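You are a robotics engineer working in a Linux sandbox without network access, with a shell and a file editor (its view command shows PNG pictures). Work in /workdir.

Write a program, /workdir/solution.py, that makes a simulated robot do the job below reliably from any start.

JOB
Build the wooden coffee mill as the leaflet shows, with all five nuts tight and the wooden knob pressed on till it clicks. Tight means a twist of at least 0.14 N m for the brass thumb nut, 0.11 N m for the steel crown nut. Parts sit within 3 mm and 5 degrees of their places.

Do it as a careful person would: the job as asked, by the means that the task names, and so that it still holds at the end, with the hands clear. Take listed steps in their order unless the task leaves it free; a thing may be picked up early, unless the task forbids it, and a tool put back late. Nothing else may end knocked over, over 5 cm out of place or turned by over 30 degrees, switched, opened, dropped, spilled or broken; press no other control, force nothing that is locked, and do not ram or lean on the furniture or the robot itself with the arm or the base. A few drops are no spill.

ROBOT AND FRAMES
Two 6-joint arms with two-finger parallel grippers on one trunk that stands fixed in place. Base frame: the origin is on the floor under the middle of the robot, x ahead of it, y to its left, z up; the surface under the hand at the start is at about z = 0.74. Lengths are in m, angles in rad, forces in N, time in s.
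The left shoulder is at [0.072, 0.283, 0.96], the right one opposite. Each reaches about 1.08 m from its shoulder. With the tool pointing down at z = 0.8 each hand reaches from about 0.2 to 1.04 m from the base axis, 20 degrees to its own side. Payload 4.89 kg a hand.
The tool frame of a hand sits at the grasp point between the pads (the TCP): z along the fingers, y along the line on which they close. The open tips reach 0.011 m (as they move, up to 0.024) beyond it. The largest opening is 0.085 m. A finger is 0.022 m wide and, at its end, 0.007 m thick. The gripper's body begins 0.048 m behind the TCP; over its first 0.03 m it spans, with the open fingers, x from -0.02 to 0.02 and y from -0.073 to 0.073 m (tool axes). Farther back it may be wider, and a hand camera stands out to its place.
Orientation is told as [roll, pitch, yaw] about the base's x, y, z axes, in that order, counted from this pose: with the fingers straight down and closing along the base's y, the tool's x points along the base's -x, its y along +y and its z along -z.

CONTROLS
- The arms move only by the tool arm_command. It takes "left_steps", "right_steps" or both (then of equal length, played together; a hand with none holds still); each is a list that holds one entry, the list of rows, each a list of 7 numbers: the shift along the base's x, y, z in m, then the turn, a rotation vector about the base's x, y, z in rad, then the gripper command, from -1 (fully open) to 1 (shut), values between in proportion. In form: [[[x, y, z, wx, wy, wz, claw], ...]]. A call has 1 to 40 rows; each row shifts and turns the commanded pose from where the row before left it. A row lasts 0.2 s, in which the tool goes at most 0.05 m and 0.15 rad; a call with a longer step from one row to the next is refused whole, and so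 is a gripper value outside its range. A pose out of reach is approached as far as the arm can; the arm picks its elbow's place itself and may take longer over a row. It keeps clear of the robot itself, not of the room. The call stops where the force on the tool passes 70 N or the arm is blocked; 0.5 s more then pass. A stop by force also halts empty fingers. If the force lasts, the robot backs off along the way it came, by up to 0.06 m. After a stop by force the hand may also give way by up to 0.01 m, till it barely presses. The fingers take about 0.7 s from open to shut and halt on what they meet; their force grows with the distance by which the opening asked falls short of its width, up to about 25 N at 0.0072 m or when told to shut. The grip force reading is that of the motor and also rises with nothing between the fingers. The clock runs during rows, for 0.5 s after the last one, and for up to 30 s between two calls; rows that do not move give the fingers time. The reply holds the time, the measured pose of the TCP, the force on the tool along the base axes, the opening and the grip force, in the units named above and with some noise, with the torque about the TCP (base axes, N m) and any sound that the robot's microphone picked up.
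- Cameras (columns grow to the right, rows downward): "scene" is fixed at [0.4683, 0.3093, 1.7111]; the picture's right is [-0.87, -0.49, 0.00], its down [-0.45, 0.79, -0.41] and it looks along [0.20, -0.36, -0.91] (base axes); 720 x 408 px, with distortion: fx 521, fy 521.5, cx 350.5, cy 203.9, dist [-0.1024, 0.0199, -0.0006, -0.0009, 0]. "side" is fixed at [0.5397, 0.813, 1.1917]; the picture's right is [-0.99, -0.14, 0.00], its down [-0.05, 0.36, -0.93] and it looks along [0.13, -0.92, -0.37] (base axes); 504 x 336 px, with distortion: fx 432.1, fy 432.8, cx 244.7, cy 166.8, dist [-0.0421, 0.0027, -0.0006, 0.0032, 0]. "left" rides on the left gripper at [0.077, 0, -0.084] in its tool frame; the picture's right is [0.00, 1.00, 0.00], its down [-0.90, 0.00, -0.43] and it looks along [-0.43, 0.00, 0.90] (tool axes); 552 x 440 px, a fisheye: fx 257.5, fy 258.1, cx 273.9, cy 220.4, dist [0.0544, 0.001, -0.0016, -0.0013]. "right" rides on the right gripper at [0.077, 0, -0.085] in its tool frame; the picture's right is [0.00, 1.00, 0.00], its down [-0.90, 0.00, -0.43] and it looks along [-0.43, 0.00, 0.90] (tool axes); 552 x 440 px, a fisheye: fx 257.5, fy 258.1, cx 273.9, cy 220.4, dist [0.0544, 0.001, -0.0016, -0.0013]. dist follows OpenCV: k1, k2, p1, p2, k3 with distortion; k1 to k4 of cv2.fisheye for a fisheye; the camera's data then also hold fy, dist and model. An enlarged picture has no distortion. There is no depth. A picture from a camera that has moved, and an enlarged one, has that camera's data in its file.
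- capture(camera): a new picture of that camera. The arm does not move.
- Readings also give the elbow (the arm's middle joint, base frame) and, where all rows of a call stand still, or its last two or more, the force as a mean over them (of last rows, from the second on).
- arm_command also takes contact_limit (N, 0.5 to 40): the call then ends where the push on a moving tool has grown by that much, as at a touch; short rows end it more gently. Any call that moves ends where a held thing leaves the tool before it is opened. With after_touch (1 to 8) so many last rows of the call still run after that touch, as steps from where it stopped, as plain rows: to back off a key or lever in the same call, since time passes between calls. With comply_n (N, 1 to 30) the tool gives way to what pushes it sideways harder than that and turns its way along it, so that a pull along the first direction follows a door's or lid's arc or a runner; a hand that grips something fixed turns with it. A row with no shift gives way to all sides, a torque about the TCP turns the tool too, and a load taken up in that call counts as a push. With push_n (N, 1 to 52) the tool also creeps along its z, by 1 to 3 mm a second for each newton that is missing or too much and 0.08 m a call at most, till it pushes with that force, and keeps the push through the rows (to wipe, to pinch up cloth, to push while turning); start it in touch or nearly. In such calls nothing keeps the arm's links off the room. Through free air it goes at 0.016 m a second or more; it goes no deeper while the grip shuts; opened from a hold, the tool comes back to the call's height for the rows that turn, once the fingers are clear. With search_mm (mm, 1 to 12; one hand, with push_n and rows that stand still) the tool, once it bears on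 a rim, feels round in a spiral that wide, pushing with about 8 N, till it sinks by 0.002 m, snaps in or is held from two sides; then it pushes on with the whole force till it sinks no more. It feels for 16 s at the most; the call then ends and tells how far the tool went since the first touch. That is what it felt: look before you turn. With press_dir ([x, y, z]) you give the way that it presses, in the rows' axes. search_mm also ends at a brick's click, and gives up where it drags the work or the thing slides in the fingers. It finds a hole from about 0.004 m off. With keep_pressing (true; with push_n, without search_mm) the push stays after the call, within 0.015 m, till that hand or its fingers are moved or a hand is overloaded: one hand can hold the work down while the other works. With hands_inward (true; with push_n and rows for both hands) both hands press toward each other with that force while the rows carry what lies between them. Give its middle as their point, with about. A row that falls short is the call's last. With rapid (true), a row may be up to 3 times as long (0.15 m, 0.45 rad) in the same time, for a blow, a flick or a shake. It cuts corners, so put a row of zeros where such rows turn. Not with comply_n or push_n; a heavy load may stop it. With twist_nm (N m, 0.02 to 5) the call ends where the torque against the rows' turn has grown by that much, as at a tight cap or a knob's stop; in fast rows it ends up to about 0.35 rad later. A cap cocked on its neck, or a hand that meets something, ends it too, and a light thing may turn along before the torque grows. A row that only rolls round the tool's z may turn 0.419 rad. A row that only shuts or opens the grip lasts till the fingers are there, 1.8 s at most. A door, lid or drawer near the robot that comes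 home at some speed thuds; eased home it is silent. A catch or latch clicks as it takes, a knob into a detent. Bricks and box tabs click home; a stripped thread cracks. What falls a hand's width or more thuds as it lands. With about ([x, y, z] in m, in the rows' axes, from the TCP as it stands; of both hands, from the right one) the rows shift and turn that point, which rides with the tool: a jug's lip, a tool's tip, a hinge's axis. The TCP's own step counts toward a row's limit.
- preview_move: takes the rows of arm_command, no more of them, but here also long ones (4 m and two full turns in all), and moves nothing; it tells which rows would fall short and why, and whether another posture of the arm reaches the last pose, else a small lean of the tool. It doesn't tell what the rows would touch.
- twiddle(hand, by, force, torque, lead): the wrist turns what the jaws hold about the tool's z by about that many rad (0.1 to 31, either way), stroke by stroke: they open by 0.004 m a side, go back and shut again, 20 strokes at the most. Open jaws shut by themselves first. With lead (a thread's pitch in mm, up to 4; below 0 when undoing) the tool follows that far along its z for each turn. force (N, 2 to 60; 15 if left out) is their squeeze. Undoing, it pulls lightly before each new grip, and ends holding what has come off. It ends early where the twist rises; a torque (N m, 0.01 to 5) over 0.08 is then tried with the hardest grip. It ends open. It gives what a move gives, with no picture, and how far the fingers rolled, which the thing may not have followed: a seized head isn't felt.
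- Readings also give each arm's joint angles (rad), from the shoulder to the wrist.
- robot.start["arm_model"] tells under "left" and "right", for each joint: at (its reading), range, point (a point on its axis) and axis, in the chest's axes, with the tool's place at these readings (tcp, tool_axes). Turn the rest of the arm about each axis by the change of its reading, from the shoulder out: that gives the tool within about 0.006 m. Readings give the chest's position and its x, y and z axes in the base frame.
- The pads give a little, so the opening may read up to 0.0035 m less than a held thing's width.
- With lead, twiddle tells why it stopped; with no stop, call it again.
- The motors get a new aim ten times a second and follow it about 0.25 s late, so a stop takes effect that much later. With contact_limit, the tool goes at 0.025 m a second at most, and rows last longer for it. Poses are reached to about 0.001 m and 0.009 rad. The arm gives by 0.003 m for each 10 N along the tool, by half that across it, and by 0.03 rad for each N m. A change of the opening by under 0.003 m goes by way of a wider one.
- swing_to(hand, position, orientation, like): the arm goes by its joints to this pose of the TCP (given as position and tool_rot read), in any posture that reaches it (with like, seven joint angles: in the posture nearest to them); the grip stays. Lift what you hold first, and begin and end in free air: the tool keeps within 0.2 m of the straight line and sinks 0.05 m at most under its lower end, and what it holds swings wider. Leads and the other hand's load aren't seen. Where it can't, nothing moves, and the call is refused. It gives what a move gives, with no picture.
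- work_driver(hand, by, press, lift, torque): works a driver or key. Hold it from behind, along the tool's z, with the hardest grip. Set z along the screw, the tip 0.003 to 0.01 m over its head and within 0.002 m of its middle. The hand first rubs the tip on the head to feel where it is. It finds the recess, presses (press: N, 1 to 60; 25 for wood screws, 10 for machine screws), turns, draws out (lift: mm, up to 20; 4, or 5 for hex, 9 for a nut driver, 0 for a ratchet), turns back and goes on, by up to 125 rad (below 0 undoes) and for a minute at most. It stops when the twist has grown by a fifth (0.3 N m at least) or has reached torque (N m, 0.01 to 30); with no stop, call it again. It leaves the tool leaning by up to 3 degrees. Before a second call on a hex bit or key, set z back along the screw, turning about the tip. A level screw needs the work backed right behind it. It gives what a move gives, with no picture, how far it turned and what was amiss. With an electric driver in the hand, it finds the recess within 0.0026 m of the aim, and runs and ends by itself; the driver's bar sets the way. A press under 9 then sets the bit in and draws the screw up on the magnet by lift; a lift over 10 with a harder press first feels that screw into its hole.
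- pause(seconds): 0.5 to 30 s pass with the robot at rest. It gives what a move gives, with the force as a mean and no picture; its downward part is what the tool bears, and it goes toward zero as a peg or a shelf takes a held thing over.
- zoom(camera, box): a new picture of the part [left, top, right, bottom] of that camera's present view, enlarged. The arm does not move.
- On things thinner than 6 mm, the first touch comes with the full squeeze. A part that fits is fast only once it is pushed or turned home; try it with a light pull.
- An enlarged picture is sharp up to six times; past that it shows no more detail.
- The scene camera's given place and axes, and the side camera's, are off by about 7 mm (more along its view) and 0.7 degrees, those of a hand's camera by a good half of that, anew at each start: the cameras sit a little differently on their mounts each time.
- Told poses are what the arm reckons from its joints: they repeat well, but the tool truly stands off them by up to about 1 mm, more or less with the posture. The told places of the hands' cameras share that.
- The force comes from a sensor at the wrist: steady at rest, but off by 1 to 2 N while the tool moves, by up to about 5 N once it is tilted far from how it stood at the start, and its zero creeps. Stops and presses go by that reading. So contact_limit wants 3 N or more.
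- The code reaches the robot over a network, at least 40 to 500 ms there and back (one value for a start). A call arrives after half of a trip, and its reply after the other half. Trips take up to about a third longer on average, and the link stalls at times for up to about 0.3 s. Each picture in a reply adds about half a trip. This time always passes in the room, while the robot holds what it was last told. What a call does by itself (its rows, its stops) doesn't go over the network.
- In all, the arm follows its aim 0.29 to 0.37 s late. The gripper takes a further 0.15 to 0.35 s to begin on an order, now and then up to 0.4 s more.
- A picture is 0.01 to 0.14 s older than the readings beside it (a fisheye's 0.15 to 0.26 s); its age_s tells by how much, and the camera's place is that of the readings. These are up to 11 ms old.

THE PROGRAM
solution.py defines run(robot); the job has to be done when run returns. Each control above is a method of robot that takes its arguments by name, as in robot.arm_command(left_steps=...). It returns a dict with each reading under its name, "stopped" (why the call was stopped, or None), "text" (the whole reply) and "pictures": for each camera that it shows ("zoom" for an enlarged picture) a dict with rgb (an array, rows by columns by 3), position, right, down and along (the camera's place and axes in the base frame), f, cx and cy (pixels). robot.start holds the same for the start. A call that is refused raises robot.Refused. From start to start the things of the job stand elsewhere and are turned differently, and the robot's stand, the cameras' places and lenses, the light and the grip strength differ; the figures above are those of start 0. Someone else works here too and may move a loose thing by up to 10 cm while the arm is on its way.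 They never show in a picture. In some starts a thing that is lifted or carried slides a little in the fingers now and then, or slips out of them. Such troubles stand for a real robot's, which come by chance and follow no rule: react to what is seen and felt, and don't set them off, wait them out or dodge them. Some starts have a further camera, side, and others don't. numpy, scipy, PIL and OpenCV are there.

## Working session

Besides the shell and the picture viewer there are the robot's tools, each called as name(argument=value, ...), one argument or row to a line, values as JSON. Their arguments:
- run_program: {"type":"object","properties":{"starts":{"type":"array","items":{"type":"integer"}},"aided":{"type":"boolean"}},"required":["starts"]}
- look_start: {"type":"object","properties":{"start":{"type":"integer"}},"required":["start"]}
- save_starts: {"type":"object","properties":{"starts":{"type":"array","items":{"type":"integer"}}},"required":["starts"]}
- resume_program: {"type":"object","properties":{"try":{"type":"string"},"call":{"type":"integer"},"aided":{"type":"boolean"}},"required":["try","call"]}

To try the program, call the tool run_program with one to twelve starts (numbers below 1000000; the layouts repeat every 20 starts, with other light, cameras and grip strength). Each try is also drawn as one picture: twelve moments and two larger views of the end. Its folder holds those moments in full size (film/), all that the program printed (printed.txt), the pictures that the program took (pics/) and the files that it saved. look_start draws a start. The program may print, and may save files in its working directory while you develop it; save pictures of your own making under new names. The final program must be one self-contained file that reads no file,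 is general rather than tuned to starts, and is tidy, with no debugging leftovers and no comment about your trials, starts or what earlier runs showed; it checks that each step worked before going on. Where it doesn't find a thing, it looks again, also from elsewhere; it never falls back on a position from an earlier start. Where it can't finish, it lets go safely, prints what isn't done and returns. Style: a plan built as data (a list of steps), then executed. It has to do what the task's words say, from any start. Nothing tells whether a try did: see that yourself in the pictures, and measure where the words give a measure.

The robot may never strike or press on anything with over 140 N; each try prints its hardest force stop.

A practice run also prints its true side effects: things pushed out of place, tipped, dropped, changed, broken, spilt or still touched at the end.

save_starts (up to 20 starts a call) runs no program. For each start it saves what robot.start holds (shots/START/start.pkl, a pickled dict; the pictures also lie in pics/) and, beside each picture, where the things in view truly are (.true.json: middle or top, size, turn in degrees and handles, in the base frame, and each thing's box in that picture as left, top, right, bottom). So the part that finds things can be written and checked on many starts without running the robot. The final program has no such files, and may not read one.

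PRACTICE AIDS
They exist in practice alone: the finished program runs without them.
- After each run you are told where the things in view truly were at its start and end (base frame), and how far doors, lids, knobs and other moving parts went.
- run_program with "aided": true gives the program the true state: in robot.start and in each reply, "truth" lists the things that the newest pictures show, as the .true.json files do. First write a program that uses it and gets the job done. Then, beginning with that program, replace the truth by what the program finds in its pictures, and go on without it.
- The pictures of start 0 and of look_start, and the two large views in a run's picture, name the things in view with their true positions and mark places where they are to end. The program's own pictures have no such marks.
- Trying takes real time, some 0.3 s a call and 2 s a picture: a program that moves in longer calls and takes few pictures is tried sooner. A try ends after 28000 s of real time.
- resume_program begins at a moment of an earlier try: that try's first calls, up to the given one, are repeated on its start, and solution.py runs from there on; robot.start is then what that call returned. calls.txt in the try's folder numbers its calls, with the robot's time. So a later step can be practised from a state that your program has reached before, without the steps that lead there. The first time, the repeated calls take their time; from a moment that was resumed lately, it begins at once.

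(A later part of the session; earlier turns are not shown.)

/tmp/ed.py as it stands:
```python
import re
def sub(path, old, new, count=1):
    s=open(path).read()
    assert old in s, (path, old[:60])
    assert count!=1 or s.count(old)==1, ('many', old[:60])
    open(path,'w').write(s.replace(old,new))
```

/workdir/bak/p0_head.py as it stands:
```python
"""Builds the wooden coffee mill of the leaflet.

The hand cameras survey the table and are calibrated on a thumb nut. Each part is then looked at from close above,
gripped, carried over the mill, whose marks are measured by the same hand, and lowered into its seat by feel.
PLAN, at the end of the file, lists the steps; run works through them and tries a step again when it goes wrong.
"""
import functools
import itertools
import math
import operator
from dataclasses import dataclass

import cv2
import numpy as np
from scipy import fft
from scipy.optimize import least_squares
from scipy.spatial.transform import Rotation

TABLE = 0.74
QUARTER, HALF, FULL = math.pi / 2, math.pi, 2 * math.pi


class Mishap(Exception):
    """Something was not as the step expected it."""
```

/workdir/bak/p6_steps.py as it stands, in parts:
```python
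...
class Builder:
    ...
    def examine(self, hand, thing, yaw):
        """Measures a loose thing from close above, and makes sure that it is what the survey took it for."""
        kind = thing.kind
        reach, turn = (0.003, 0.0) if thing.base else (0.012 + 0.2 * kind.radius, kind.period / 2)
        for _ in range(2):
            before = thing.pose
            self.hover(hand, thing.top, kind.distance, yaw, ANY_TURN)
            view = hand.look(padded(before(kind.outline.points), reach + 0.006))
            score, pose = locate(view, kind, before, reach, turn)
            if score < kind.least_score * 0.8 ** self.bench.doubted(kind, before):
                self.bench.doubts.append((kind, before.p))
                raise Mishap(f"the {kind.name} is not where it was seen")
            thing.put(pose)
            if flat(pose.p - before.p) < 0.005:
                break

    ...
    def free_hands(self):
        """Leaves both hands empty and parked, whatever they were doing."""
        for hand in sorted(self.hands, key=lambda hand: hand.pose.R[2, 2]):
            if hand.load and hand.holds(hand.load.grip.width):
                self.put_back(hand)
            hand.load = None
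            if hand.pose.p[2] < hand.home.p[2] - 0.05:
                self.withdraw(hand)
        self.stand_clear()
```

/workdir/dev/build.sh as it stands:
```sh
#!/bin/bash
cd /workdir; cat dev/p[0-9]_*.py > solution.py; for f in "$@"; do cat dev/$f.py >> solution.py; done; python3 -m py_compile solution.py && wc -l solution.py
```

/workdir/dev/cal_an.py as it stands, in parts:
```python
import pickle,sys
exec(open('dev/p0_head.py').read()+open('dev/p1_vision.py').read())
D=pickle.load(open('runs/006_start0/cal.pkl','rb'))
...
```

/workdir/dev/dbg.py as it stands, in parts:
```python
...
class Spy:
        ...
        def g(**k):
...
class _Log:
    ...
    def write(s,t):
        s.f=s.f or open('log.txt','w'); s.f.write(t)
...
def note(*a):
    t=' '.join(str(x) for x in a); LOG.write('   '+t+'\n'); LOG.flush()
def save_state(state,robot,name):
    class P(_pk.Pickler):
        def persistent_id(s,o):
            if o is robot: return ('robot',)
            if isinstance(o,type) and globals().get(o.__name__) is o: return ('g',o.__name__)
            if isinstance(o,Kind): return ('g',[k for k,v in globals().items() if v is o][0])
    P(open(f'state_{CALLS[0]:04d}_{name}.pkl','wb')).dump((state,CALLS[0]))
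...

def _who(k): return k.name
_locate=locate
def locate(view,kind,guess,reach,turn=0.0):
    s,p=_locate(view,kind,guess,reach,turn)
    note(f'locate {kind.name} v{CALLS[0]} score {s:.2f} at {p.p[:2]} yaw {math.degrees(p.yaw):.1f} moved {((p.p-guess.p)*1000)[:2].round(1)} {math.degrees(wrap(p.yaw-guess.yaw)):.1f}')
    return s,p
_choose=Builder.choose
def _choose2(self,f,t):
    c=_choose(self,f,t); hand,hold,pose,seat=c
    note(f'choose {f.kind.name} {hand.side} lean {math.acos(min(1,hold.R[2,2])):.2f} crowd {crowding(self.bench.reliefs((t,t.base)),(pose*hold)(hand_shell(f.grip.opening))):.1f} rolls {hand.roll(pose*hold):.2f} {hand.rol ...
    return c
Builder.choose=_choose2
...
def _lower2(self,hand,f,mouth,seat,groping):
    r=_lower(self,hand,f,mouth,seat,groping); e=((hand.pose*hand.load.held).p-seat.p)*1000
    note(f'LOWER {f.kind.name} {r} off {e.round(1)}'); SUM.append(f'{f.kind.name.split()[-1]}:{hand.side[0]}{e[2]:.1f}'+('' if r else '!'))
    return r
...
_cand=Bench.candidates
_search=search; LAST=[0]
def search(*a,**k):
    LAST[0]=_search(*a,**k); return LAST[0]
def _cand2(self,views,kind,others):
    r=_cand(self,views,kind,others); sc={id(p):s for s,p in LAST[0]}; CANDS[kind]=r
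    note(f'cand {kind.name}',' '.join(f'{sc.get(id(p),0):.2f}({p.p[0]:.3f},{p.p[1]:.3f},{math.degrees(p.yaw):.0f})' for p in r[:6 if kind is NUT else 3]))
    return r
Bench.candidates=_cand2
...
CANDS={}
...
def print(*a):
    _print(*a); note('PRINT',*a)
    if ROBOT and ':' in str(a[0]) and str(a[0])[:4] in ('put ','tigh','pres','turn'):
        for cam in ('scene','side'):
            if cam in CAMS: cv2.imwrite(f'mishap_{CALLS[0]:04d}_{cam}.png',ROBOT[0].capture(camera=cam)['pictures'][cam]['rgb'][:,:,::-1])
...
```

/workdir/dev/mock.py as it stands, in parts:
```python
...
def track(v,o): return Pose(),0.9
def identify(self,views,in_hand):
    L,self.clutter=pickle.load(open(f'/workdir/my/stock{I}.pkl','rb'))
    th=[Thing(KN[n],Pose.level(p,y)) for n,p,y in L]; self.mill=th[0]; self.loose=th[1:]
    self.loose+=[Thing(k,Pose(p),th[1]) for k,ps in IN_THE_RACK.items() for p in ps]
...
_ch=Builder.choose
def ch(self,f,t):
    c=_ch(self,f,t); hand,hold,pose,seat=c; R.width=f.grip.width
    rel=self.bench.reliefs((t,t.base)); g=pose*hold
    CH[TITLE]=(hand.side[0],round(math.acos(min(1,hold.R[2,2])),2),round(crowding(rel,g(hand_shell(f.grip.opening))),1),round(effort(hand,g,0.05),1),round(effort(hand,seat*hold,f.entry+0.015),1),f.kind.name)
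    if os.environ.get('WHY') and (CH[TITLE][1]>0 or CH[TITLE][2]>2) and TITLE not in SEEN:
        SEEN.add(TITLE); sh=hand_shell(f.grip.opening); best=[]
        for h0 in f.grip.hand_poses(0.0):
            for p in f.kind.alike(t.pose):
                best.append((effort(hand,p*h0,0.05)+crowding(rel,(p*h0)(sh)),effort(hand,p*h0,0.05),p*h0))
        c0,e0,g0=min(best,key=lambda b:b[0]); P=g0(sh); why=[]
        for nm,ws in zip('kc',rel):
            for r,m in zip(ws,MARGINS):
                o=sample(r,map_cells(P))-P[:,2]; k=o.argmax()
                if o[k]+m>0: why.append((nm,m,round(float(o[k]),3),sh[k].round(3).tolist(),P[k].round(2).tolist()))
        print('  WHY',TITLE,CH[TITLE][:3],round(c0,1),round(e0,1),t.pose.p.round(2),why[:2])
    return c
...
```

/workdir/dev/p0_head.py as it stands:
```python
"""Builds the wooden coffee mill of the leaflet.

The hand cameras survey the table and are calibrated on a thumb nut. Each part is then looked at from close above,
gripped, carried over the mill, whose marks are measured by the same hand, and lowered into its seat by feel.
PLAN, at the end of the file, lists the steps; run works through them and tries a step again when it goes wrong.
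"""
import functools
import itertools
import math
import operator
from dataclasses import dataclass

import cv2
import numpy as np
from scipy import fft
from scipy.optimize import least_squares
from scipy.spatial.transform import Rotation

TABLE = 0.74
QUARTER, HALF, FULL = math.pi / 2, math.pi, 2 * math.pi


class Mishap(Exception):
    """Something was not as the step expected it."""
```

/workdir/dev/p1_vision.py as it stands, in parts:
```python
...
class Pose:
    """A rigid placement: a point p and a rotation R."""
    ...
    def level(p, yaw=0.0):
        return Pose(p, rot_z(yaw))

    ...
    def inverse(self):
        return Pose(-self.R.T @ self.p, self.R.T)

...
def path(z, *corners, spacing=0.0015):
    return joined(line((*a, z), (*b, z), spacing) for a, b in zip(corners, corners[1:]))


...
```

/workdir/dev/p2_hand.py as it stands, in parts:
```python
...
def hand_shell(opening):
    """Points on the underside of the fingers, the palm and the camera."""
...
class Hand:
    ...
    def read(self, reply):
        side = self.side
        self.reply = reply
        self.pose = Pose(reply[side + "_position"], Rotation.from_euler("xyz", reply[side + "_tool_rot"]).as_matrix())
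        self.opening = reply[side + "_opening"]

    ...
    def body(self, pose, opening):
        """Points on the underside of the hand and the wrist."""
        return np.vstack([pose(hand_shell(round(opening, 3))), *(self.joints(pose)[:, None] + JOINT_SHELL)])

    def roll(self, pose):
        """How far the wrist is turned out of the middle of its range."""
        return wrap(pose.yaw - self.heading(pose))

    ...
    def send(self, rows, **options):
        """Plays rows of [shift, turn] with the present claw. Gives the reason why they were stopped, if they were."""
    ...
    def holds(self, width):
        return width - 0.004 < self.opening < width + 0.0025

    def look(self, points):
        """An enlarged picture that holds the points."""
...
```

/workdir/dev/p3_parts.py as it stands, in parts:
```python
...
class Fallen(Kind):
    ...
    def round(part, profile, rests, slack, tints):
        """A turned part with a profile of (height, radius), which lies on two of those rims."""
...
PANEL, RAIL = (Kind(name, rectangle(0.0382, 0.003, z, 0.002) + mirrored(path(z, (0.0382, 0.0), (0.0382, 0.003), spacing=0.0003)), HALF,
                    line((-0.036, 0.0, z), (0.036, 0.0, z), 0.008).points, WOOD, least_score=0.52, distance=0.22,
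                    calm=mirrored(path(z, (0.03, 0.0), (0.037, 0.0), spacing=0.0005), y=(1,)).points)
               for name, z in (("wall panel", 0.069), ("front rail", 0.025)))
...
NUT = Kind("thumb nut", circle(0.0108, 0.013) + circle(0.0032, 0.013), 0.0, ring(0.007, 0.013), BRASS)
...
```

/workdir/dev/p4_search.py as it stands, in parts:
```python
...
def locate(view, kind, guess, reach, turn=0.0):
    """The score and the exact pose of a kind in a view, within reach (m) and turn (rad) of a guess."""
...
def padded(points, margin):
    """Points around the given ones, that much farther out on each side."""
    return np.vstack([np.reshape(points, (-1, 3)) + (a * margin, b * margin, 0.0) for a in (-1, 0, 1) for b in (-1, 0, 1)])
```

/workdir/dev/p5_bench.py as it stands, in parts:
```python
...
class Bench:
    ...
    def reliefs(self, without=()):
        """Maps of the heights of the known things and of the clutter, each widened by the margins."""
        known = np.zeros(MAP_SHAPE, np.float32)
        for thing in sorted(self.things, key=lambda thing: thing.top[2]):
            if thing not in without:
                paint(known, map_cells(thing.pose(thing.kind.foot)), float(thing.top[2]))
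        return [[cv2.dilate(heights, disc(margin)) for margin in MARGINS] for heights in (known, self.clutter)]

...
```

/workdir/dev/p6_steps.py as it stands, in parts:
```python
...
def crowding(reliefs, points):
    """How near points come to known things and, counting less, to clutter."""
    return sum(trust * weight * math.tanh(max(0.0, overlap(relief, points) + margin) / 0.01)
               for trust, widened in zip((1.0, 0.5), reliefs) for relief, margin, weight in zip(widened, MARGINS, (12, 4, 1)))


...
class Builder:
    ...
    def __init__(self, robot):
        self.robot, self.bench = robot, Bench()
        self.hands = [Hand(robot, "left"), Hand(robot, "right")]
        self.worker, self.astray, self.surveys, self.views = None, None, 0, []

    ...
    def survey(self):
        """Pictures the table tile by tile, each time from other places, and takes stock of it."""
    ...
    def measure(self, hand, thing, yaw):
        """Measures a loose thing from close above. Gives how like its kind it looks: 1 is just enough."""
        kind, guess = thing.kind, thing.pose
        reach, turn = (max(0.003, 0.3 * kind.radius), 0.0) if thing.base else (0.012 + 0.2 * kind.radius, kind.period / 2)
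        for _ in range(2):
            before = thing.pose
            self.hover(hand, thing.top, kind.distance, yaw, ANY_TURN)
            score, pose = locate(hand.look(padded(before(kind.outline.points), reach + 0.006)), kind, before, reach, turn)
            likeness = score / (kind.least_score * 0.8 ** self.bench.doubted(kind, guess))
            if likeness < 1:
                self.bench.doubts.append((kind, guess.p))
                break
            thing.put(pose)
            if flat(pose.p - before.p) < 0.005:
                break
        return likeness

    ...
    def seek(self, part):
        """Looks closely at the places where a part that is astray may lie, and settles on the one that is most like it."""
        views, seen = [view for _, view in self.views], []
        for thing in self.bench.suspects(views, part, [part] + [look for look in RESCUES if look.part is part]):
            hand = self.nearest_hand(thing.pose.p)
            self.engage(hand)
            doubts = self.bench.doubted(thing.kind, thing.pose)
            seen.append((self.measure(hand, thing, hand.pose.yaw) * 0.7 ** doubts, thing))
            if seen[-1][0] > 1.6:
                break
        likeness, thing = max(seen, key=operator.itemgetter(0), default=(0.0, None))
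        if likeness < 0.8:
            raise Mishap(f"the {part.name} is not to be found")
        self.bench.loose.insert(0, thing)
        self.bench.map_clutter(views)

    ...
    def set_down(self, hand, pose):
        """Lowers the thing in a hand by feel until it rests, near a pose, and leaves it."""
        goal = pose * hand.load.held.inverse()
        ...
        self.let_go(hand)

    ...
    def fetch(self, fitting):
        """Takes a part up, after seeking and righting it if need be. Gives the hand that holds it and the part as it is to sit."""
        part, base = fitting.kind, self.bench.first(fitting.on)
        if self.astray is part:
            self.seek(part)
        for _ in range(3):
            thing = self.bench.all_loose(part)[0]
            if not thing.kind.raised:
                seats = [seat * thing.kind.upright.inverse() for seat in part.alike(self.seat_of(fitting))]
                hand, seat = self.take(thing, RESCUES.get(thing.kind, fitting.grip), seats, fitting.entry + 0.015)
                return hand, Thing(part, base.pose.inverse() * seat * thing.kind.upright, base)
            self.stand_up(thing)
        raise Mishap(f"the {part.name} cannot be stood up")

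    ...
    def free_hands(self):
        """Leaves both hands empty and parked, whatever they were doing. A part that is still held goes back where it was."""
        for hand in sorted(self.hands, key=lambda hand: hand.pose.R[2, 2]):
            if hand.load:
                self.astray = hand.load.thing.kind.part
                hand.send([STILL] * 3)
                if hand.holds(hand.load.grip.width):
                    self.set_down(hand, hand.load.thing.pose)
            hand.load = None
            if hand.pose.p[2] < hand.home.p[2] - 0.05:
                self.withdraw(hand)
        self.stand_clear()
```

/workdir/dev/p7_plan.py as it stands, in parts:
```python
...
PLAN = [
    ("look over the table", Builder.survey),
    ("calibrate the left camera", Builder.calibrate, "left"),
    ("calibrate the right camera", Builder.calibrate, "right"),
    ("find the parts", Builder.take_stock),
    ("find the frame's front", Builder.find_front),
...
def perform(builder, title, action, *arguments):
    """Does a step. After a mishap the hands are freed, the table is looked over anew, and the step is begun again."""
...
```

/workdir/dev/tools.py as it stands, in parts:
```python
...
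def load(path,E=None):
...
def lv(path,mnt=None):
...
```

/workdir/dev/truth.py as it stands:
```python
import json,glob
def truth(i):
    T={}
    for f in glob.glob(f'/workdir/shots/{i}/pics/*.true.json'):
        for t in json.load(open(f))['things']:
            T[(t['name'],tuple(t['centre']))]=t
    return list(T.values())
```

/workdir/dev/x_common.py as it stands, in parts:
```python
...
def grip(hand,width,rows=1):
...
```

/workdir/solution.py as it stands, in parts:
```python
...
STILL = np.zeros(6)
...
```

```bash
cd /workdir; cat > /tmp/e2.py <<'EOF'
exec(open('/tmp/ed.py').read())
P6='dev/p6_steps.py'
sub(P6,'''            if hand.load:
                self.astray = hand.load.thing.kind.part
                hand.send([STILL] * 3)
                if hand.holds(hand.load.grip.width):
                    self.set_down(hand, hand.load.thing.pose)
            hand.load = None
''','''            if hand.load and hand.holds(hand.load.grip.width):
                self.set_down(hand, hand.load.thing.pose)
            if hand.load:
                self.astray, hand.load = hand.load.thing.kind.part, None
''')
sub(P6,'''        if self.astray is part:
            self.seek(part)
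''','''        if self.astray is part:
            self.seek(part)
        elif self.wanted is fitting:
            self.astray = part
        self.wanted = fitting
''')
sub(P6,"self.worker, self.astray, self.surveys, self.views = None, None, 0, []","self.worker = self.wanted = self.astray = None\n        self.surveys, self.views = 0, []")
D='dev/dbg.py'
sub(D,'''def _choose2(self,f,t):
    c=_choose(self,f,t); hand,hold,pose,seat=c
    note(f'choose {f.kind.name} {hand.side} lean {math.acos(min(1,hold.R[2,2])):.2f} crowd {crowding(self.bench.reliefs((t,t.base)),(pose*hold)(hand_shell(f.grip.opening))):.1f} rolls {hand.roll(pose*hold):.2f} {hand.roll(seat*hold):.2f}')
''','''def _choose2(self,t,grip,*a):
    c=_choose(self,t,grip,*a); hand,hold,pose,seat=c
    note(f'choose {_who(t.kind)} {hand.side} lean {math.acos(min(1,hold.R[2,2])):.2f} crowd {crowding(self.bench.reliefs((t,t.base)),hand.body(pose*hold,grip.opening)):.1f} rolls {hand.roll(pose*hold):.2f} {hand.roll(seat*hold):.2f} seat {seat.p.round(3)} {(seat*hold).R[:,2].round(2)}')
''')
sub(D,"def _who(k): return k.name","def _who(k): return k.name+'*'*(k.part is not k)")
sub(D,"note(f'locate {kind.name} v","note(f'locate {_who(kind)} v")
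sub(D,"e=((hand.pose*hand.load.held).p-seat.p)*1000","e=((hand.pose*hand.load.upright).p-seat.p)*1000")
sub(D,'''def _cand2(self,views,kind,others):
    r=_cand(self,views,kind,others); sc={id(p):s for s,p in LAST[0]}; CANDS[kind]=r
    note(f'cand {kind.name}',' '.join(f'{sc.get(id(p),0):.2f}({p.p[0]:.3f},{p.p[1]:.3f},{math.degrees(p.yaw):.0f})' for p in r[:6 if kind is NUT else 3]))
''','''def _cand2(self,views,kind,*a):
    r=_cand(self,views,kind,*a); CANDS[kind]=[p for s,p in r]
    note(f'cand {_who(kind)}',' '.join(f'{s:.2f}({p.p[0]:.3f},{p.p[1]:.3f},{math.degrees(p.yaw):.0f})' for s,p in r[:6 if kind is NUT else 3]))
''')
sub(D,'''_search=search; LAST=[0]
def search(*a,**k):
    LAST[0]=_search(*a,**k); return LAST[0]
''','')
M='dev/mock.py'
sub(M,"def identify(self,views,in_hand):","def identify(self,views,astray=None):")
sub(M,'''def ch(self,f,t):
    c=_ch(self,f,t); hand,hold,pose,seat=c; R.width=f.grip.width
''','''def ch(self,t,grip,seats,rise):
    c=_ch(self,t,grip,seats,rise); hand,hold,pose,seat=c; R.width=grip.width
''')
s=open(M).read().replace("f.grip","grip").replace("f.entry+0.015","rise").replace("f.kind","t.kind"); open(M,'w').write(s)
EOF
python3 /tmp/e2.py; nproc; time (for k in 0 1 2 3; do python3 dev/mock.py $(seq $((k*5)) $((k*5+4))) > /tmp/mock$k.txt 2>&1 & done; wait); cat /tmp/mock[0-3].txt | cut -c1-420
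```

```text
2
0 t=1261 calls=468 pics=140 rlllllrrrrrlrrrrrrr [('l', 0.3, 0.7, np.float64(0.3), np.float64(0.1), 'wall panel'), ('l', 0.3, 0.7, np.float64(0.3), np.float64(0.2), 'wall panel'), ('l', 0.3, 0.6, np.float64(0.9), np.float64(0.1), 'wall panel'), ('l', 0.0, 0.0, np.float64(2.5), np.float64(0.1), 'top plate')] [' the crank to the side look off 0.02 h 0.13', 'ten thumb nut 4 look off 0.03 h 0.13', 'the spindle in look off
1 t=1258 calls=466 pics=140 rrrrrrrrrrrlrrrrrrr [('r', 0.0, 0.0, np.float64(1.6), np.float64(0.4), 'drawer'), ('r', 0.0, 3.1, np.float64(1.9), np.float64(0.1), 'wall panel'), ('r', 0.12, 0.6, np.float64(1.7), np.float64(0.2), 'wall panel'), ('r', 0.2, 0.0, np.float64(1.8), np.float64(0.6), 'wall panel'), ('r', 0.0, 2.5, np.float64(1.7), np.float64(0.9), 'front rail'), ('r', 0.2, 8.5, np.float64(0.3), np.float64(0.3),
2 t=1245 calls=467 pics=140 lrrrrrrrlrrlrrrrllr [('l', 0.0, 0.0, np.float64(0.0), np.float64(2.6), 'drawer'), ('r', 0.0, 0.6, np.float64(2.2), np.float64(0.1), 'wall panel'), ('r', 0.12, 0.6, np.float64(2.0), np.float64(0.1), 'wall panel'), ('r', 0.2, 0.0, np.float64(2.2), np.float64(0.7), 'wall panel'), ('r', 0.0, 0.0, np.float64(1.8), np.float64(0.4), 'front rail')] ['the spindle in look off 0.00 h 0.22']
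3 t=1210 calls=459 pics=140 rrrrrrrrrrrrrrrrrrr [('r', 0.0, 8.1, np.float64(0.9), np.float64(0.1), 'drawer'), ('r', 0.12, 0.0, np.float64(0.7), np.float64(0.2), 'front rail'), ('r', 0.2, 0.5, np.float64(0.1), np.float64(0.2), 'hopper'), ('r', 0.0, 2.5, np.float64(0.2), np.float64(0.0), 'spacer')] ['the spindle in look off 0.00 h 0.22']
4 t=1241 calls=462 pics=140 rrrrrrrrrrrlrrrrrrr [('r', 0.0, 1.1, np.float64(1.7), np.float64(0.1), 'wall panel'), ('r', 0.12, 0.6, np.float64(1.6), np.float64(0.1), 'wall panel'), ('r', 0.3, 0.6, np.float64(1.3), np.float64(0.1), 'wall panel'), ('r', 0.2, 0.5, np.float64(0.1), np.float64(0.0), 'ring burr')] ['the spindle in look off 0.00 h 0.22']
5 t=1264 calls=467 pics=140 lrrrrllrrrrlrrrrrrr [('r', 0.0, 1.1, np.float64(2.0), np.float64(0.1), 'wall panel'), ('r', 0.0, 1.1, np.float64(2.4), np.float64(0.1), 'wall panel'), ('r', 0.12, 0.0, np.float64(2.2), np.float64(0.1), 'wall panel'), ('r', 0.0, 0.5, np.float64(2.0), np.float64(0.1), 'front rail'), ('r', 0.0, 8.5, np.float64(0.0), np.float64(0.0), 'thumb nut'), ('r', 0.0, 2.5, np.float64(0.1), np.float64(0.
6 t=1286 calls=471 pics=140 rrrlrlrrrrrlrrrrrrr [('r', 0.0, 0.0, np.float64(1.3), np.float64(0.0), 'drawer'), ('r', 0.12, 0.6, np.float64(1.8), np.float64(0.1), 'wall panel'), ('r', 0.3, 0.7, np.float64(1.5), np.float64(0.2), 'wall panel'), ('r', 0.0, 0.0, np.float64(1.6), np.float64(0.2), 'front rail'), ('r', 0.0, 8.5, np.float64(0.0), np.float64(0.2), 'hopper')] ['the spindle in look off 0.00 h 0.23']
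7 t=1245 calls=464 pics=140 rrrlrrrrrrrlrrrrrrr [('r', 0.0, 0.0, np.float64(1.4), np.float64(0.1), 'drawer'), ('r', 0.0, 0.6, np.float64(2.4), np.float64(0.0), 'wall panel'), ('r', 0.3, 0.7, np.float64(1.7), np.float64(0.2), 'wall panel'), ('l', 0.12, 0.0, np.float64(0.3), np.float64(0.1), 'wall panel'), ('r', 0.0, 0.0, np.float64(1.6), np.float64(0.2), 'front rail'), ('r', 0.2, 0.5, np.float64(0.2), np.float64(0.0),
8 t=1200 calls=460 pics=140 rrrrrrrrrrrrrrrrrrr [('r', 0.0, 0.0, np.float64(2.6), np.float64(0.0), 'thumb nut'), ('r', 0.12, 1.0, np.float64(0.4), np.float64(0.0), 'crown nut')] ['the spindle in look off 0.00 h 0.22']
9 t=1254 calls=466 pics=140 llllllrlllllrrllllr [('l', 0.0, 0.0, np.float64(2.5), np.float64(0.1), 'top plate'), ('r', 0.4, 0.5, np.float64(0.1), np.float64(0.2), 'hopper')] ['the spindle in look off 0.00 h 0.22']
10 t=1267 calls=468 pics=140 lrrrrlrrrrrlrrrrrrr [('r', 0.0, 0.6, np.float64(1.4), np.float64(0.2), 'wall panel'), ('r', 0.0, 0.6, np.float64(1.4), np.float64(0.1), 'wall panel'), ('r', 0.0, 0.0, np.float64(2.2), np.float64(0.2), 'wall panel'), ('r', 0.0, 0.0, np.float64(1.4), np.float64(0.0), 'front rail'), ('l', 0.0, 0.0, np.float64(1.3), np.float64(0.1), 'top plate'), ('r', 0.12, 0.0, np.float64(0.2), np.float64(0
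11 t=1290 calls=471 pics=140 rrllrllllrrlrrrrrrr [('r', 0.0, 0.5, np.float64(1.7), np.float64(0.6), 'drawer'), ('r', 0.3, 0.7, np.float64(2.0), np.float64(0.3), 'wall panel'), ('l', 0.4, 0.8, np.float64(0.2), np.float64(0.3), 'wall panel'), ('r', 0.2, 0.0, np.float64(2.1), np.float64(0.1), 'front rail'), ('r', 0.0, 2.5, np.float64(0.1), np.float64(0.3), 'grind wheel')] ['the back wall in look off 0.00 h 0.19', 'the s
12 t=1241 calls=465 pics=140 rrrlrlrrrrrlrrrrrrr [('r', 0.12, 0.6, np.float64(1.5), np.float64(0.1), 'wall panel'), ('r', 0.2, 0.6, np.float64(1.5), np.float64(0.2), 'wall panel'), ('l', 0.4, 0.8, np.float64(0.3), np.float64(0.0), 'wall panel'), ('r', 0.0, 0.0, np.float64(1.6), np.float64(0.1), 'front rail'), ('l', 0.0, 0.0, np.float64(1.6), np.float64(0.0), 'top plate'), ('r', 0.4, 0.8, np.float64(0.1), np.float64(0
13 t=1212 calls=464 pics=140 llllllllllllrllllll [] ['the spindle in look off 0.00 h 0.22']
14 t=1189 calls=459 pics=140 rrrrrrrrrrrrrrrrrrr [] ['the spindle in look off 0.00 h 0.22']
15 t=1261 calls=469 pics=140 rrllrrrrrrrlrrrrrrr [('r', 0.12, 0.5, np.float64(1.7), np.float64(0.1), 'drawer'), ('r', 0.12, 0.6, np.float64(1.5), np.float64(0.1), 'wall panel'), ('l', 0.3, 0.7, np.float64(0.2), np.float64(0.0), 'wall panel'), ('l', 0.3, 0.6, np.float64(0.2), np.float64(0.2), 'wall panel'), ('r', 0.0, 0.0, np.float64(1.7), np.float64(0.2), 'front rail'), ('r', 0.12, 2.5, np.float64(0.0), np.float64(0.
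16 t=1297 calls=472 pics=140 rlllrlrrllrlrrrrrrr [('r', 0.0, 0.0, np.float64(1.4), np.float64(0.3), 'drawer'), ('r', 0.3, 0.0, np.float64(2.0), np.float64(0.2), 'front rail'), ('r', 0.3, 7.0, np.float64(0.1), np.float64(0.0), 'spacer')] ['the front rail in look off 0.03 h 0.24', 'the spindle in look off 0.00 h 0.22']
17 t=1193 calls=459 pics=140 rrrrrrrrrrrrrrrrrrr [('r', 0.0, 0.0, np.float64(1.3), np.float64(0.2), 'crank')] ['the spindle in look off 0.00 h 0.22']
18 t=1248 calls=465 pics=140 rrrrrlrrrrrlrrrrrrr [('r', 0.0, 0.0, np.float64(0.9), np.float64(1.6), 'drawer'), ('r', 0.12, 0.6, np.float64(1.4), np.float64(0.1), 'wall panel'), ('r', 0.2, 0.6, np.float64(1.3), np.float64(0.2), 'wall panel'), ('r', 0.3, 0.6, np.float64(1.2), np.float64(0.1), 'wall panel'), ('r', 0.12, 0.0, np.float64(1.1), np.float64(0.2), 'front rail'), ('l', 0.0, 0.2, np.float64(1.7), np.float64(0.1
19 t=1232 calls=465 pics=140 rrrrrrrrrrrlrrrrrrr [('r', 0.0, 2.5, np.float64(1.7), np.float64(0.1), 'drawer'), ('r', 0.0, 0.6, np.float64(1.6), np.float64(0.1), 'wall panel'), ('r', 0.0, 0.6, np.float64(1.6), np.float64(0.2), 'wall panel'), ('r', 0.0, 0.0, np.float64(1.6), np.float64(0.4), 'wall panel'), ('r', 0.0, 0.0, np.float64(1.6), np.float64(0.1), 'front rail'), ('r', 0.0, 0.0, np.float64(3.6), np.float64(0.0),
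real	1m10.821s
user	2m5.248s
sys	0m15.340s
```

```bash
cd /workdir; ls runs; cat > dev/t.py <<'EOF'
exec(open('/workdir/dev/tools.py').read())
import re
for log in sorted(glob.glob('/workdir/runs/02[0-6]*/log.txt')):
    d=os.path.dirname(log)
    for l in open(log):
        m=re.match(r'\s+locate (wall panel|front rail) v(\d+) score ([\d.]+) at \[\s*(\S+)\s+(\S+)\s*\] yaw (\S+)',l)
        if not m: continue
        K=PANEL if 'wall' in m[1] else RAIL
        v=lv(f'{d}/v{int(m[2]):04d}.pkl'); g=Pose.level((float(m[4]),float(m[5]),TABLE+0.006),math.radians(float(m[6])))
        out=[]
        for reach,dx,dy in ((0.003,0,0),(0.0115,0,0),(0.0115,0.004,0.002),(0.0115,-0.007,-0.001)):
            s,p=locate(v,K,g*Pose((dx,dy,0)),reach); e=(g.inverse()*p).p*1000
            out.append(f'{s:.2f}({e[0]:5.1f},{e[1]:4.1f})')
        print(d[-11:],m[1][:5],m[2],m[3],f'h={v.camera.p[2]-TABLE-K.height-.006:.2f}',*out)
EOF
python3 dev/t.py
```

```text
002_start0
003_start0
004_start0
005_start0
006_start0
007_start0
008_start0
008_start10
008_start8
009_start1
009_start11
009_start12
009_start13
009_start14
009_start2
009_start3
009_start4
009_start5
009_start6
009_start7
009_start9
010_start15
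010_start16
010_start17
010_start18
010_start19
011_start0
012_start0
013_start0
014_start0
015_start0
016_start0
017_start0
018_start0
019_start0
020_start0
021_start29
022_start35
023_start22
024_start23
025_start32
026_start23
023_start22 wall  98 0.55 h=0.13 0.89(  0.3,-0.0) 0.73(  0.3,-0.0) 0.71(  0.3,-0.0) 0.75(  0.3,-0.0)
023_start22 wall  119 0.53 h=0.13 0.87( -0.5, 0.0) 0.73( -0.5, 0.0) 0.72( -0.5, 0.0) 0.74( -0.5, 0.0)
023_start22 wall  141 0.54 h=0.13 0.92( -0.3, 0.0) 0.79( -0.3, 0.0) 0.82( -0.3, 0.0) 0.80( -0.3, 0.0)
023_start22 front 160 0.46 h=0.14 0.75( -0.5, 0.2) 0.68( -0.5, 0.1) 0.63( -0.5, 0.1) 0.66( -0.5, 0.1)
024_start23 wall  96 0.56 h=0.13 0.85( -0.4,-0.0) 0.73( -0.4,-0.0) 0.71( -0.4,-0.0) 0.75( -0.4,-0.0)
024_start23 wall  117 0.60 h=0.13 0.90( -0.5, 0.0) 0.82( -0.5, 0.0) 0.82( -0.5, 0.0) 0.83( -0.5, 0.0)
024_start23 wall  138 0.50 h=0.13 0.86( -0.3,-0.0) 0.71( -0.3,-0.0) 0.72( -0.3, 0.0) 0.72( -0.3,-0.0)
024_start23 front 158 0.55 h=0.13 0.72( -0.0,-0.0) 0.64(  0.3, 0.1) 0.61(  0.3, 0.1) 0.62(  0.3, 0.1)
025_start32 wall  91 0.53 h=0.13 0.73(  0.3,-0.1) 0.70(  0.3,-0.1) 0.71(  0.3,-0.1) 0.69(  0.3,-0.1)
025_start32 wall  115 0.61 h=0.13 0.80(  0.1,-0.0) 0.72(  0.2,-0.0) 0.69(  0.2,-0.0) 0.70(  0.2,-0.0)
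025_start32 wall  137 0.45 h=0.13 0.66( -0.0, 0.0) 0.67(  0.3, 0.0) 0.65(  0.3, 0.0) 0.65(  0.3, 0.0)
025_start32 front 160 0.51 h=0.13 0.65(  3.2,-0.0) 0.53( -1.7,-6.6) 0.51(  1.5,-0.0) 0.53( -1.7,-6.6)
025_start32 front 236 0.51 h=0.13 0.59(  2.7,-0.6) 0.49(  2.7,-0.0) 0.51(  3.3,-0.0) 0.49(  2.8,-0.0)
025_start32 front 271 0.51 h=0.13 0.45( -0.5, 0.0) 0.60(  6.5, 6.1) 0.52(  6.6, 6.1) 0.53( -2.9, 6.1)
026_start23 wall  88 0.56 h=0.22 0.86( -0.0, 0.0) 0.81( -0.0, 0.0) 0.85( -0.0, 0.0) 0.80( -0.0, 0.0)
026_start23 wall  105 0.63 h=0.22 0.93(  0.0, 0.1) 0.85(  0.0, 0.1) 0.84(  0.0, 0.1) 0.86(  0.0, 0.1)
026_start23 wall  120 0.58 h=0.22 0.87( -0.0,-0.0) 0.81( -0.0,-0.0) 0.84( -0.0,-0.0) 0.81( -0.0,-0.0)
026_start23 front 135 0.28 h=0.22 0.58( -0.0, 0.0) 0.82( -9.3,-0.0) 0.53( -4.2,-6.6) 0.84( -9.3,-0.0)
```

```bash
cd /workdir; python3 - <<'EOF'
s=open('dev/t.py').read()
s=s.replace("((0.003,0,0),(0.0115,0,0),(0.0115,0.004,0.002),(0.0115,-0.007,-0.001))","((0.003,0,0),(0.003,0.004,0.002),(0.003,-0.007,-0.001))")
s=s.replace("s,p=locate(v,K,g*Pose((dx,dy,0)),reach);","L=[locate(v,K,g*Pose((dx+x,dy,0)),reach) for x in (-0.008,-0.004,0,0.004,0.008)]; s,p=max(L,key=lambda e:e[0]); out.append(str([round(a,2) for a,_ in L]) if dx==0 else '');")
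open('dev/t.py','w').write(s)
EOF
time python3 dev/t.py
```

```text
023_start22 wall  98 0.55 h=0.13 [0.6, 0.61, 0.89, 0.79, 0.59] 0.89(  0.3,-0.0)  0.89(  0.3,-0.0)  0.88(  0.3,-0.0)
023_start22 wall  119 0.53 h=0.13 [0.56, 0.85, 0.87, 0.55, 0.55] 0.87( -0.5, 0.0)  0.87( -0.5, 0.0)  0.87( -0.5, 0.0)
023_start22 wall  141 0.54 h=0.13 [0.6, 0.86, 0.92, 0.58, 0.51] 0.92( -0.3, 0.0)  0.90( -0.3, 0.0)  0.92( -0.3, 0.0)
023_start22 front 160 0.46 h=0.14 [0.53, 0.64, 0.75, 0.58, 0.44] 0.75( -0.5, 0.2)  0.76( -0.5, 0.2)  0.76( -0.5, 0.2)
024_start23 wall  96 0.56 h=0.13 [0.55, 0.82, 0.85, 0.52, 0.58] 0.85( -0.4,-0.0)  0.85( -0.4,-0.0)  0.85( -0.4,-0.0)
024_start23 wall  117 0.60 h=0.13 [0.58, 0.88, 0.9, 0.59, 0.59] 0.90( -0.5, 0.0)  0.90( -0.5, 0.0)  0.90( -0.5, 0.0)
024_start23 wall  138 0.50 h=0.13 [0.52, 0.76, 0.86, 0.57, 0.46] 0.86( -0.3,-0.0)  0.85( -0.3,-0.0)  0.85( -0.3,-0.0)
024_start23 front 158 0.55 h=0.13 [0.55, 0.68, 0.72, 0.63, 0.55] 0.72( -0.0,-0.0)  0.73( -0.0,-0.0)  0.73( -1.3,-0.0)
025_start32 wall  91 0.53 h=0.13 [0.59, 0.69, 0.73, 0.64, 0.56] 0.73(  0.3,-0.1)  0.74(  0.3,-0.1)  0.75(  0.3,-0.1)
025_start32 wall  115 0.61 h=0.13 [0.56, 0.6, 0.8, 0.65, 0.58] 0.80(  0.1,-0.0)  0.79(  0.1,-0.0)  0.80(  0.1,-0.0)
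025_start32 wall  137 0.45 h=0.13 [0.49, 0.64, 0.66, 0.62, 0.36] 0.66( -0.0, 0.0)  0.67(  0.3, 0.0)  0.66( -0.4, 0.2)
025_start32 front 160 0.51 h=0.13 [0.47, 0.52, 0.65, 0.65, 0.58] 0.65(  3.2,-0.0)  0.67(  3.2,-0.0)  0.64(  1.3,-0.0)
025_start32 front 236 0.51 h=0.13 [0.49, 0.51, 0.59, 0.6, 0.48] 0.60(  2.7,-0.6)  0.60(  2.7,-0.6)  0.58(  2.7,-0.0)
025_start32 front 271 0.51 h=0.13 [0.4, 0.42, 0.45, 0.48, 0.45] 0.48(  4.2, 0.0)  0.49( 13.4, 0.0)  0.46(  3.7, 0.0)
026_start23 wall  88 0.56 h=0.22 [0.63, 0.74, 0.86, 0.66, 0.56] 0.86( -0.0, 0.0)  0.86( -0.0, 0.0)  0.86( -0.0, 0.0)
026_start23 wall  105 0.63 h=0.22 [0.64, 0.75, 0.93, 0.74, 0.59] 0.93(  0.0, 0.1)  0.94(  0.0, 0.1)  0.93(  0.0, 0.1)
026_start23 wall  120 0.58 h=0.22 [0.59, 0.71, 0.87, 0.64, 0.49] 0.87( -0.0,-0.0)  0.88( -0.0,-0.0)  0.88( -0.0,-0.0)
026_start23 front 135 0.28 h=0.22 [0.86, 0.52, 0.58, 0.61, 0.64] 0.86( -9.3,-0.0)  0.65(  7.1, 0.0)  0.88( -9.3,-0.6)
real	0m8.779s
user	0m8.850s
sys	0m0.108s
```

```bash
cd /workdir; cat > /tmp/e3.py <<'EOF'
exec(open('/tmp/ed.py').read())
P6='dev/p6_steps.py'
sub(P6,'''        reach, turn = (max(0.003, 0.3 * kind.radius), 0.0) if thing.base else (0.012 + 0.2 * kind.radius, kind.period / 2)
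''','''        reach, turn = (0.003, 0.0) if thing.base else (0.012 + 0.2 * kind.radius, kind.period / 2)
        along_slot = np.linspace(-0.2, 0.2, 5) * kind.radius if thing.base else [0.0]
''')
sub(P6,'''            score, pose = locate(hand.look(padded(before(kind.outline.points), reach + 0.006)), kind, before, reach, turn)
''','''            view = hand.look(padded(before(kind.outline.points), reach + along_slot[-1] + 0.006))
            score, pose = max((locate(view, kind, before * Pose((x, 0.0, 0.0)), reach, turn) for x in along_slot), key=FIRST)
''')
s=open(P6).read().replace("operator.itemgetter(0)","FIRST"); open(P6,'w').write(s)
sub('dev/p0_head.py',"QUARTER, HALF, FULL = math.pi / 2, math.pi, 2 * math.pi\n","QUARTER, HALF, FULL = math.pi / 2, math.pi, 2 * math.pi\nFIRST = operator.itemgetter(0)\n")
EOF
python3 /tmp/e3.py; cp dev/cfg.py dev/cfg_drops.py; cat > dev/cfg.py <<'EOF'
def test(b):
    b.astray=b.wanted=None; b.bench.fixtures=b.bench.clutter
    for t in b.bench.things: t.origin=t.pose.p
    for index in (5,6,9,7,8):
        step=PLAN[index]; part=step[2].kind; TAG[0]=f's{index}'; note('=====',index,step[0],_time.strftime('%H:%M:%S'))
        views=b.views; b.views=[]; save_state((b,index),b.robot,f's{index}'); b.views=views
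        b.astray=part if part in (PANEL,RAIL) else RAIL
        b.survey()
        if not perform(b,*step): print('FAILED',index); b.free_hands()
CFG=dict(attempts=1,last=5,after=test,state='/workdir/runs/026_start23/state_0327_dropped.pkl')
EOF
dev/build.sh dbg cfg; sed -n 325,330p runs/026_start23/calls.txt | cut -c1-150
```

```text
1678 solution.py
325 772.1 s arm_command
326 772.5 s zoom
327 777.2 s arm_command
328 780.6 s arm_command
329 781.0 s zoom
330 783.9 s arm_command
```

resume_program(
  try="026_start23",
  call=327,
)

```text
start 23: the program ran to its end; ended at 1442 s after 243 calls; force stops 0; side effects: none; picture: runs/027_start23/film.png
truly, at the start (base frame, m): mill frame middle [0.57, -0.083, 0.794], turned -90.0 degrees; grounds drawer middle [0.512, 0.101, 0.761], turned 71.0 degrees; mill wall panel middle [0.676, 0.12, 0.781], turned -105.0 degrees; mill wall panel middle [0.711, 0.11, 0.781], turned -105.0 degrees; mill wall panel middle [0.745, 0.101, 0.781], turned -105.0 degrees; mill front rail middle [0.641, 0.129, 0.759], turned -105.0 degrees; mill top plate middle [0.707, -0.085, 0.745], turned -92.0 degrees; steel ring burr middle [0.617, -0.264, 0.752], turned -75.0 degrees; burr spindle middle [0.724, 0.036, 0.806], turned -105.0 degrees; copper bean hopper middle [0.646, -0.398, 0.76], turned 7.0 degrees; steel spacer middle [0.722, -0.387, 0.746], turned -29.0 degrees; notched grind wheel middle [0.382, -0.183, 0.744], turned 55.0 degrees; black lock ring middle [0.433, -0.321, 0.744], turned -39.0 degrees; mill crank arm middle [0.535, -0.235, 0.753], turned -103.0 degrees; brass thumb nut middle [0.383, 0.005, 0.746], turned 69.0 degrees; brass thumb nut middle [0.484, -0.42, 0.746], turned 69.0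 degrees
truly, at the end (base frame, m): mill frame middle [0.57, -0.083, 0.794], turned -90.0 degrees; grounds drawer middle [0.556, -0.083, 0.775], turned -90.0 degrees; mill wall panel middle [0.314, 0.06, 0.775], turned 89.0 degrees; mill wall panel middle [0.599, 0.05, 0.752], turned -159.0 degrees; mill wall panel middle [0.887, 0.162, 0.743], turned -100.0 degrees; mill front rail middle [0.525, -0.083, 0.811], turned -90.0 degrees; mill top plate middle [0.732, -0.096, 0.745], turned -86.0 degrees; steel ring burr middle [0.613, -0.248, 0.752], turned -72.0 degrees; burr spindle middle [0.784, 0.124, 0.747], turned 160.0 degrees; copper bean hopper middle [0.405, -0.256, 0.76], turned 6.0 degrees; steel spacer middle [0.784, -0.258, 0.746], turned -64.0 degrees; notched grind wheel middle [0.346, -0.113, 0.744], turned 62.0 degrees; black lock ring middle [0.358, -0.084, 0.744], turned -34.0 degrees; mill crank arm middle [0.539, -0.222, 0.753], turned -175.0 degrees; brass thumb nut middle [0.398, 0.016, 0.746], turned 69.0 degrees; brass thumb nut middle [0.468, -0.141, 0.75], turned 105.0 degrees
put the right wall in: the wall panel was gripped off its middle
FAILED 6
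put the back wall in: the left hand was stopped: out of reach
FAILED 7
put the left wall in: the wall panel was gripped off its middle
FAILED 8
drawer:r-0.0 rail:r-0.4
real 651 s, calls 570, sim 1416.0 01:01:48
```

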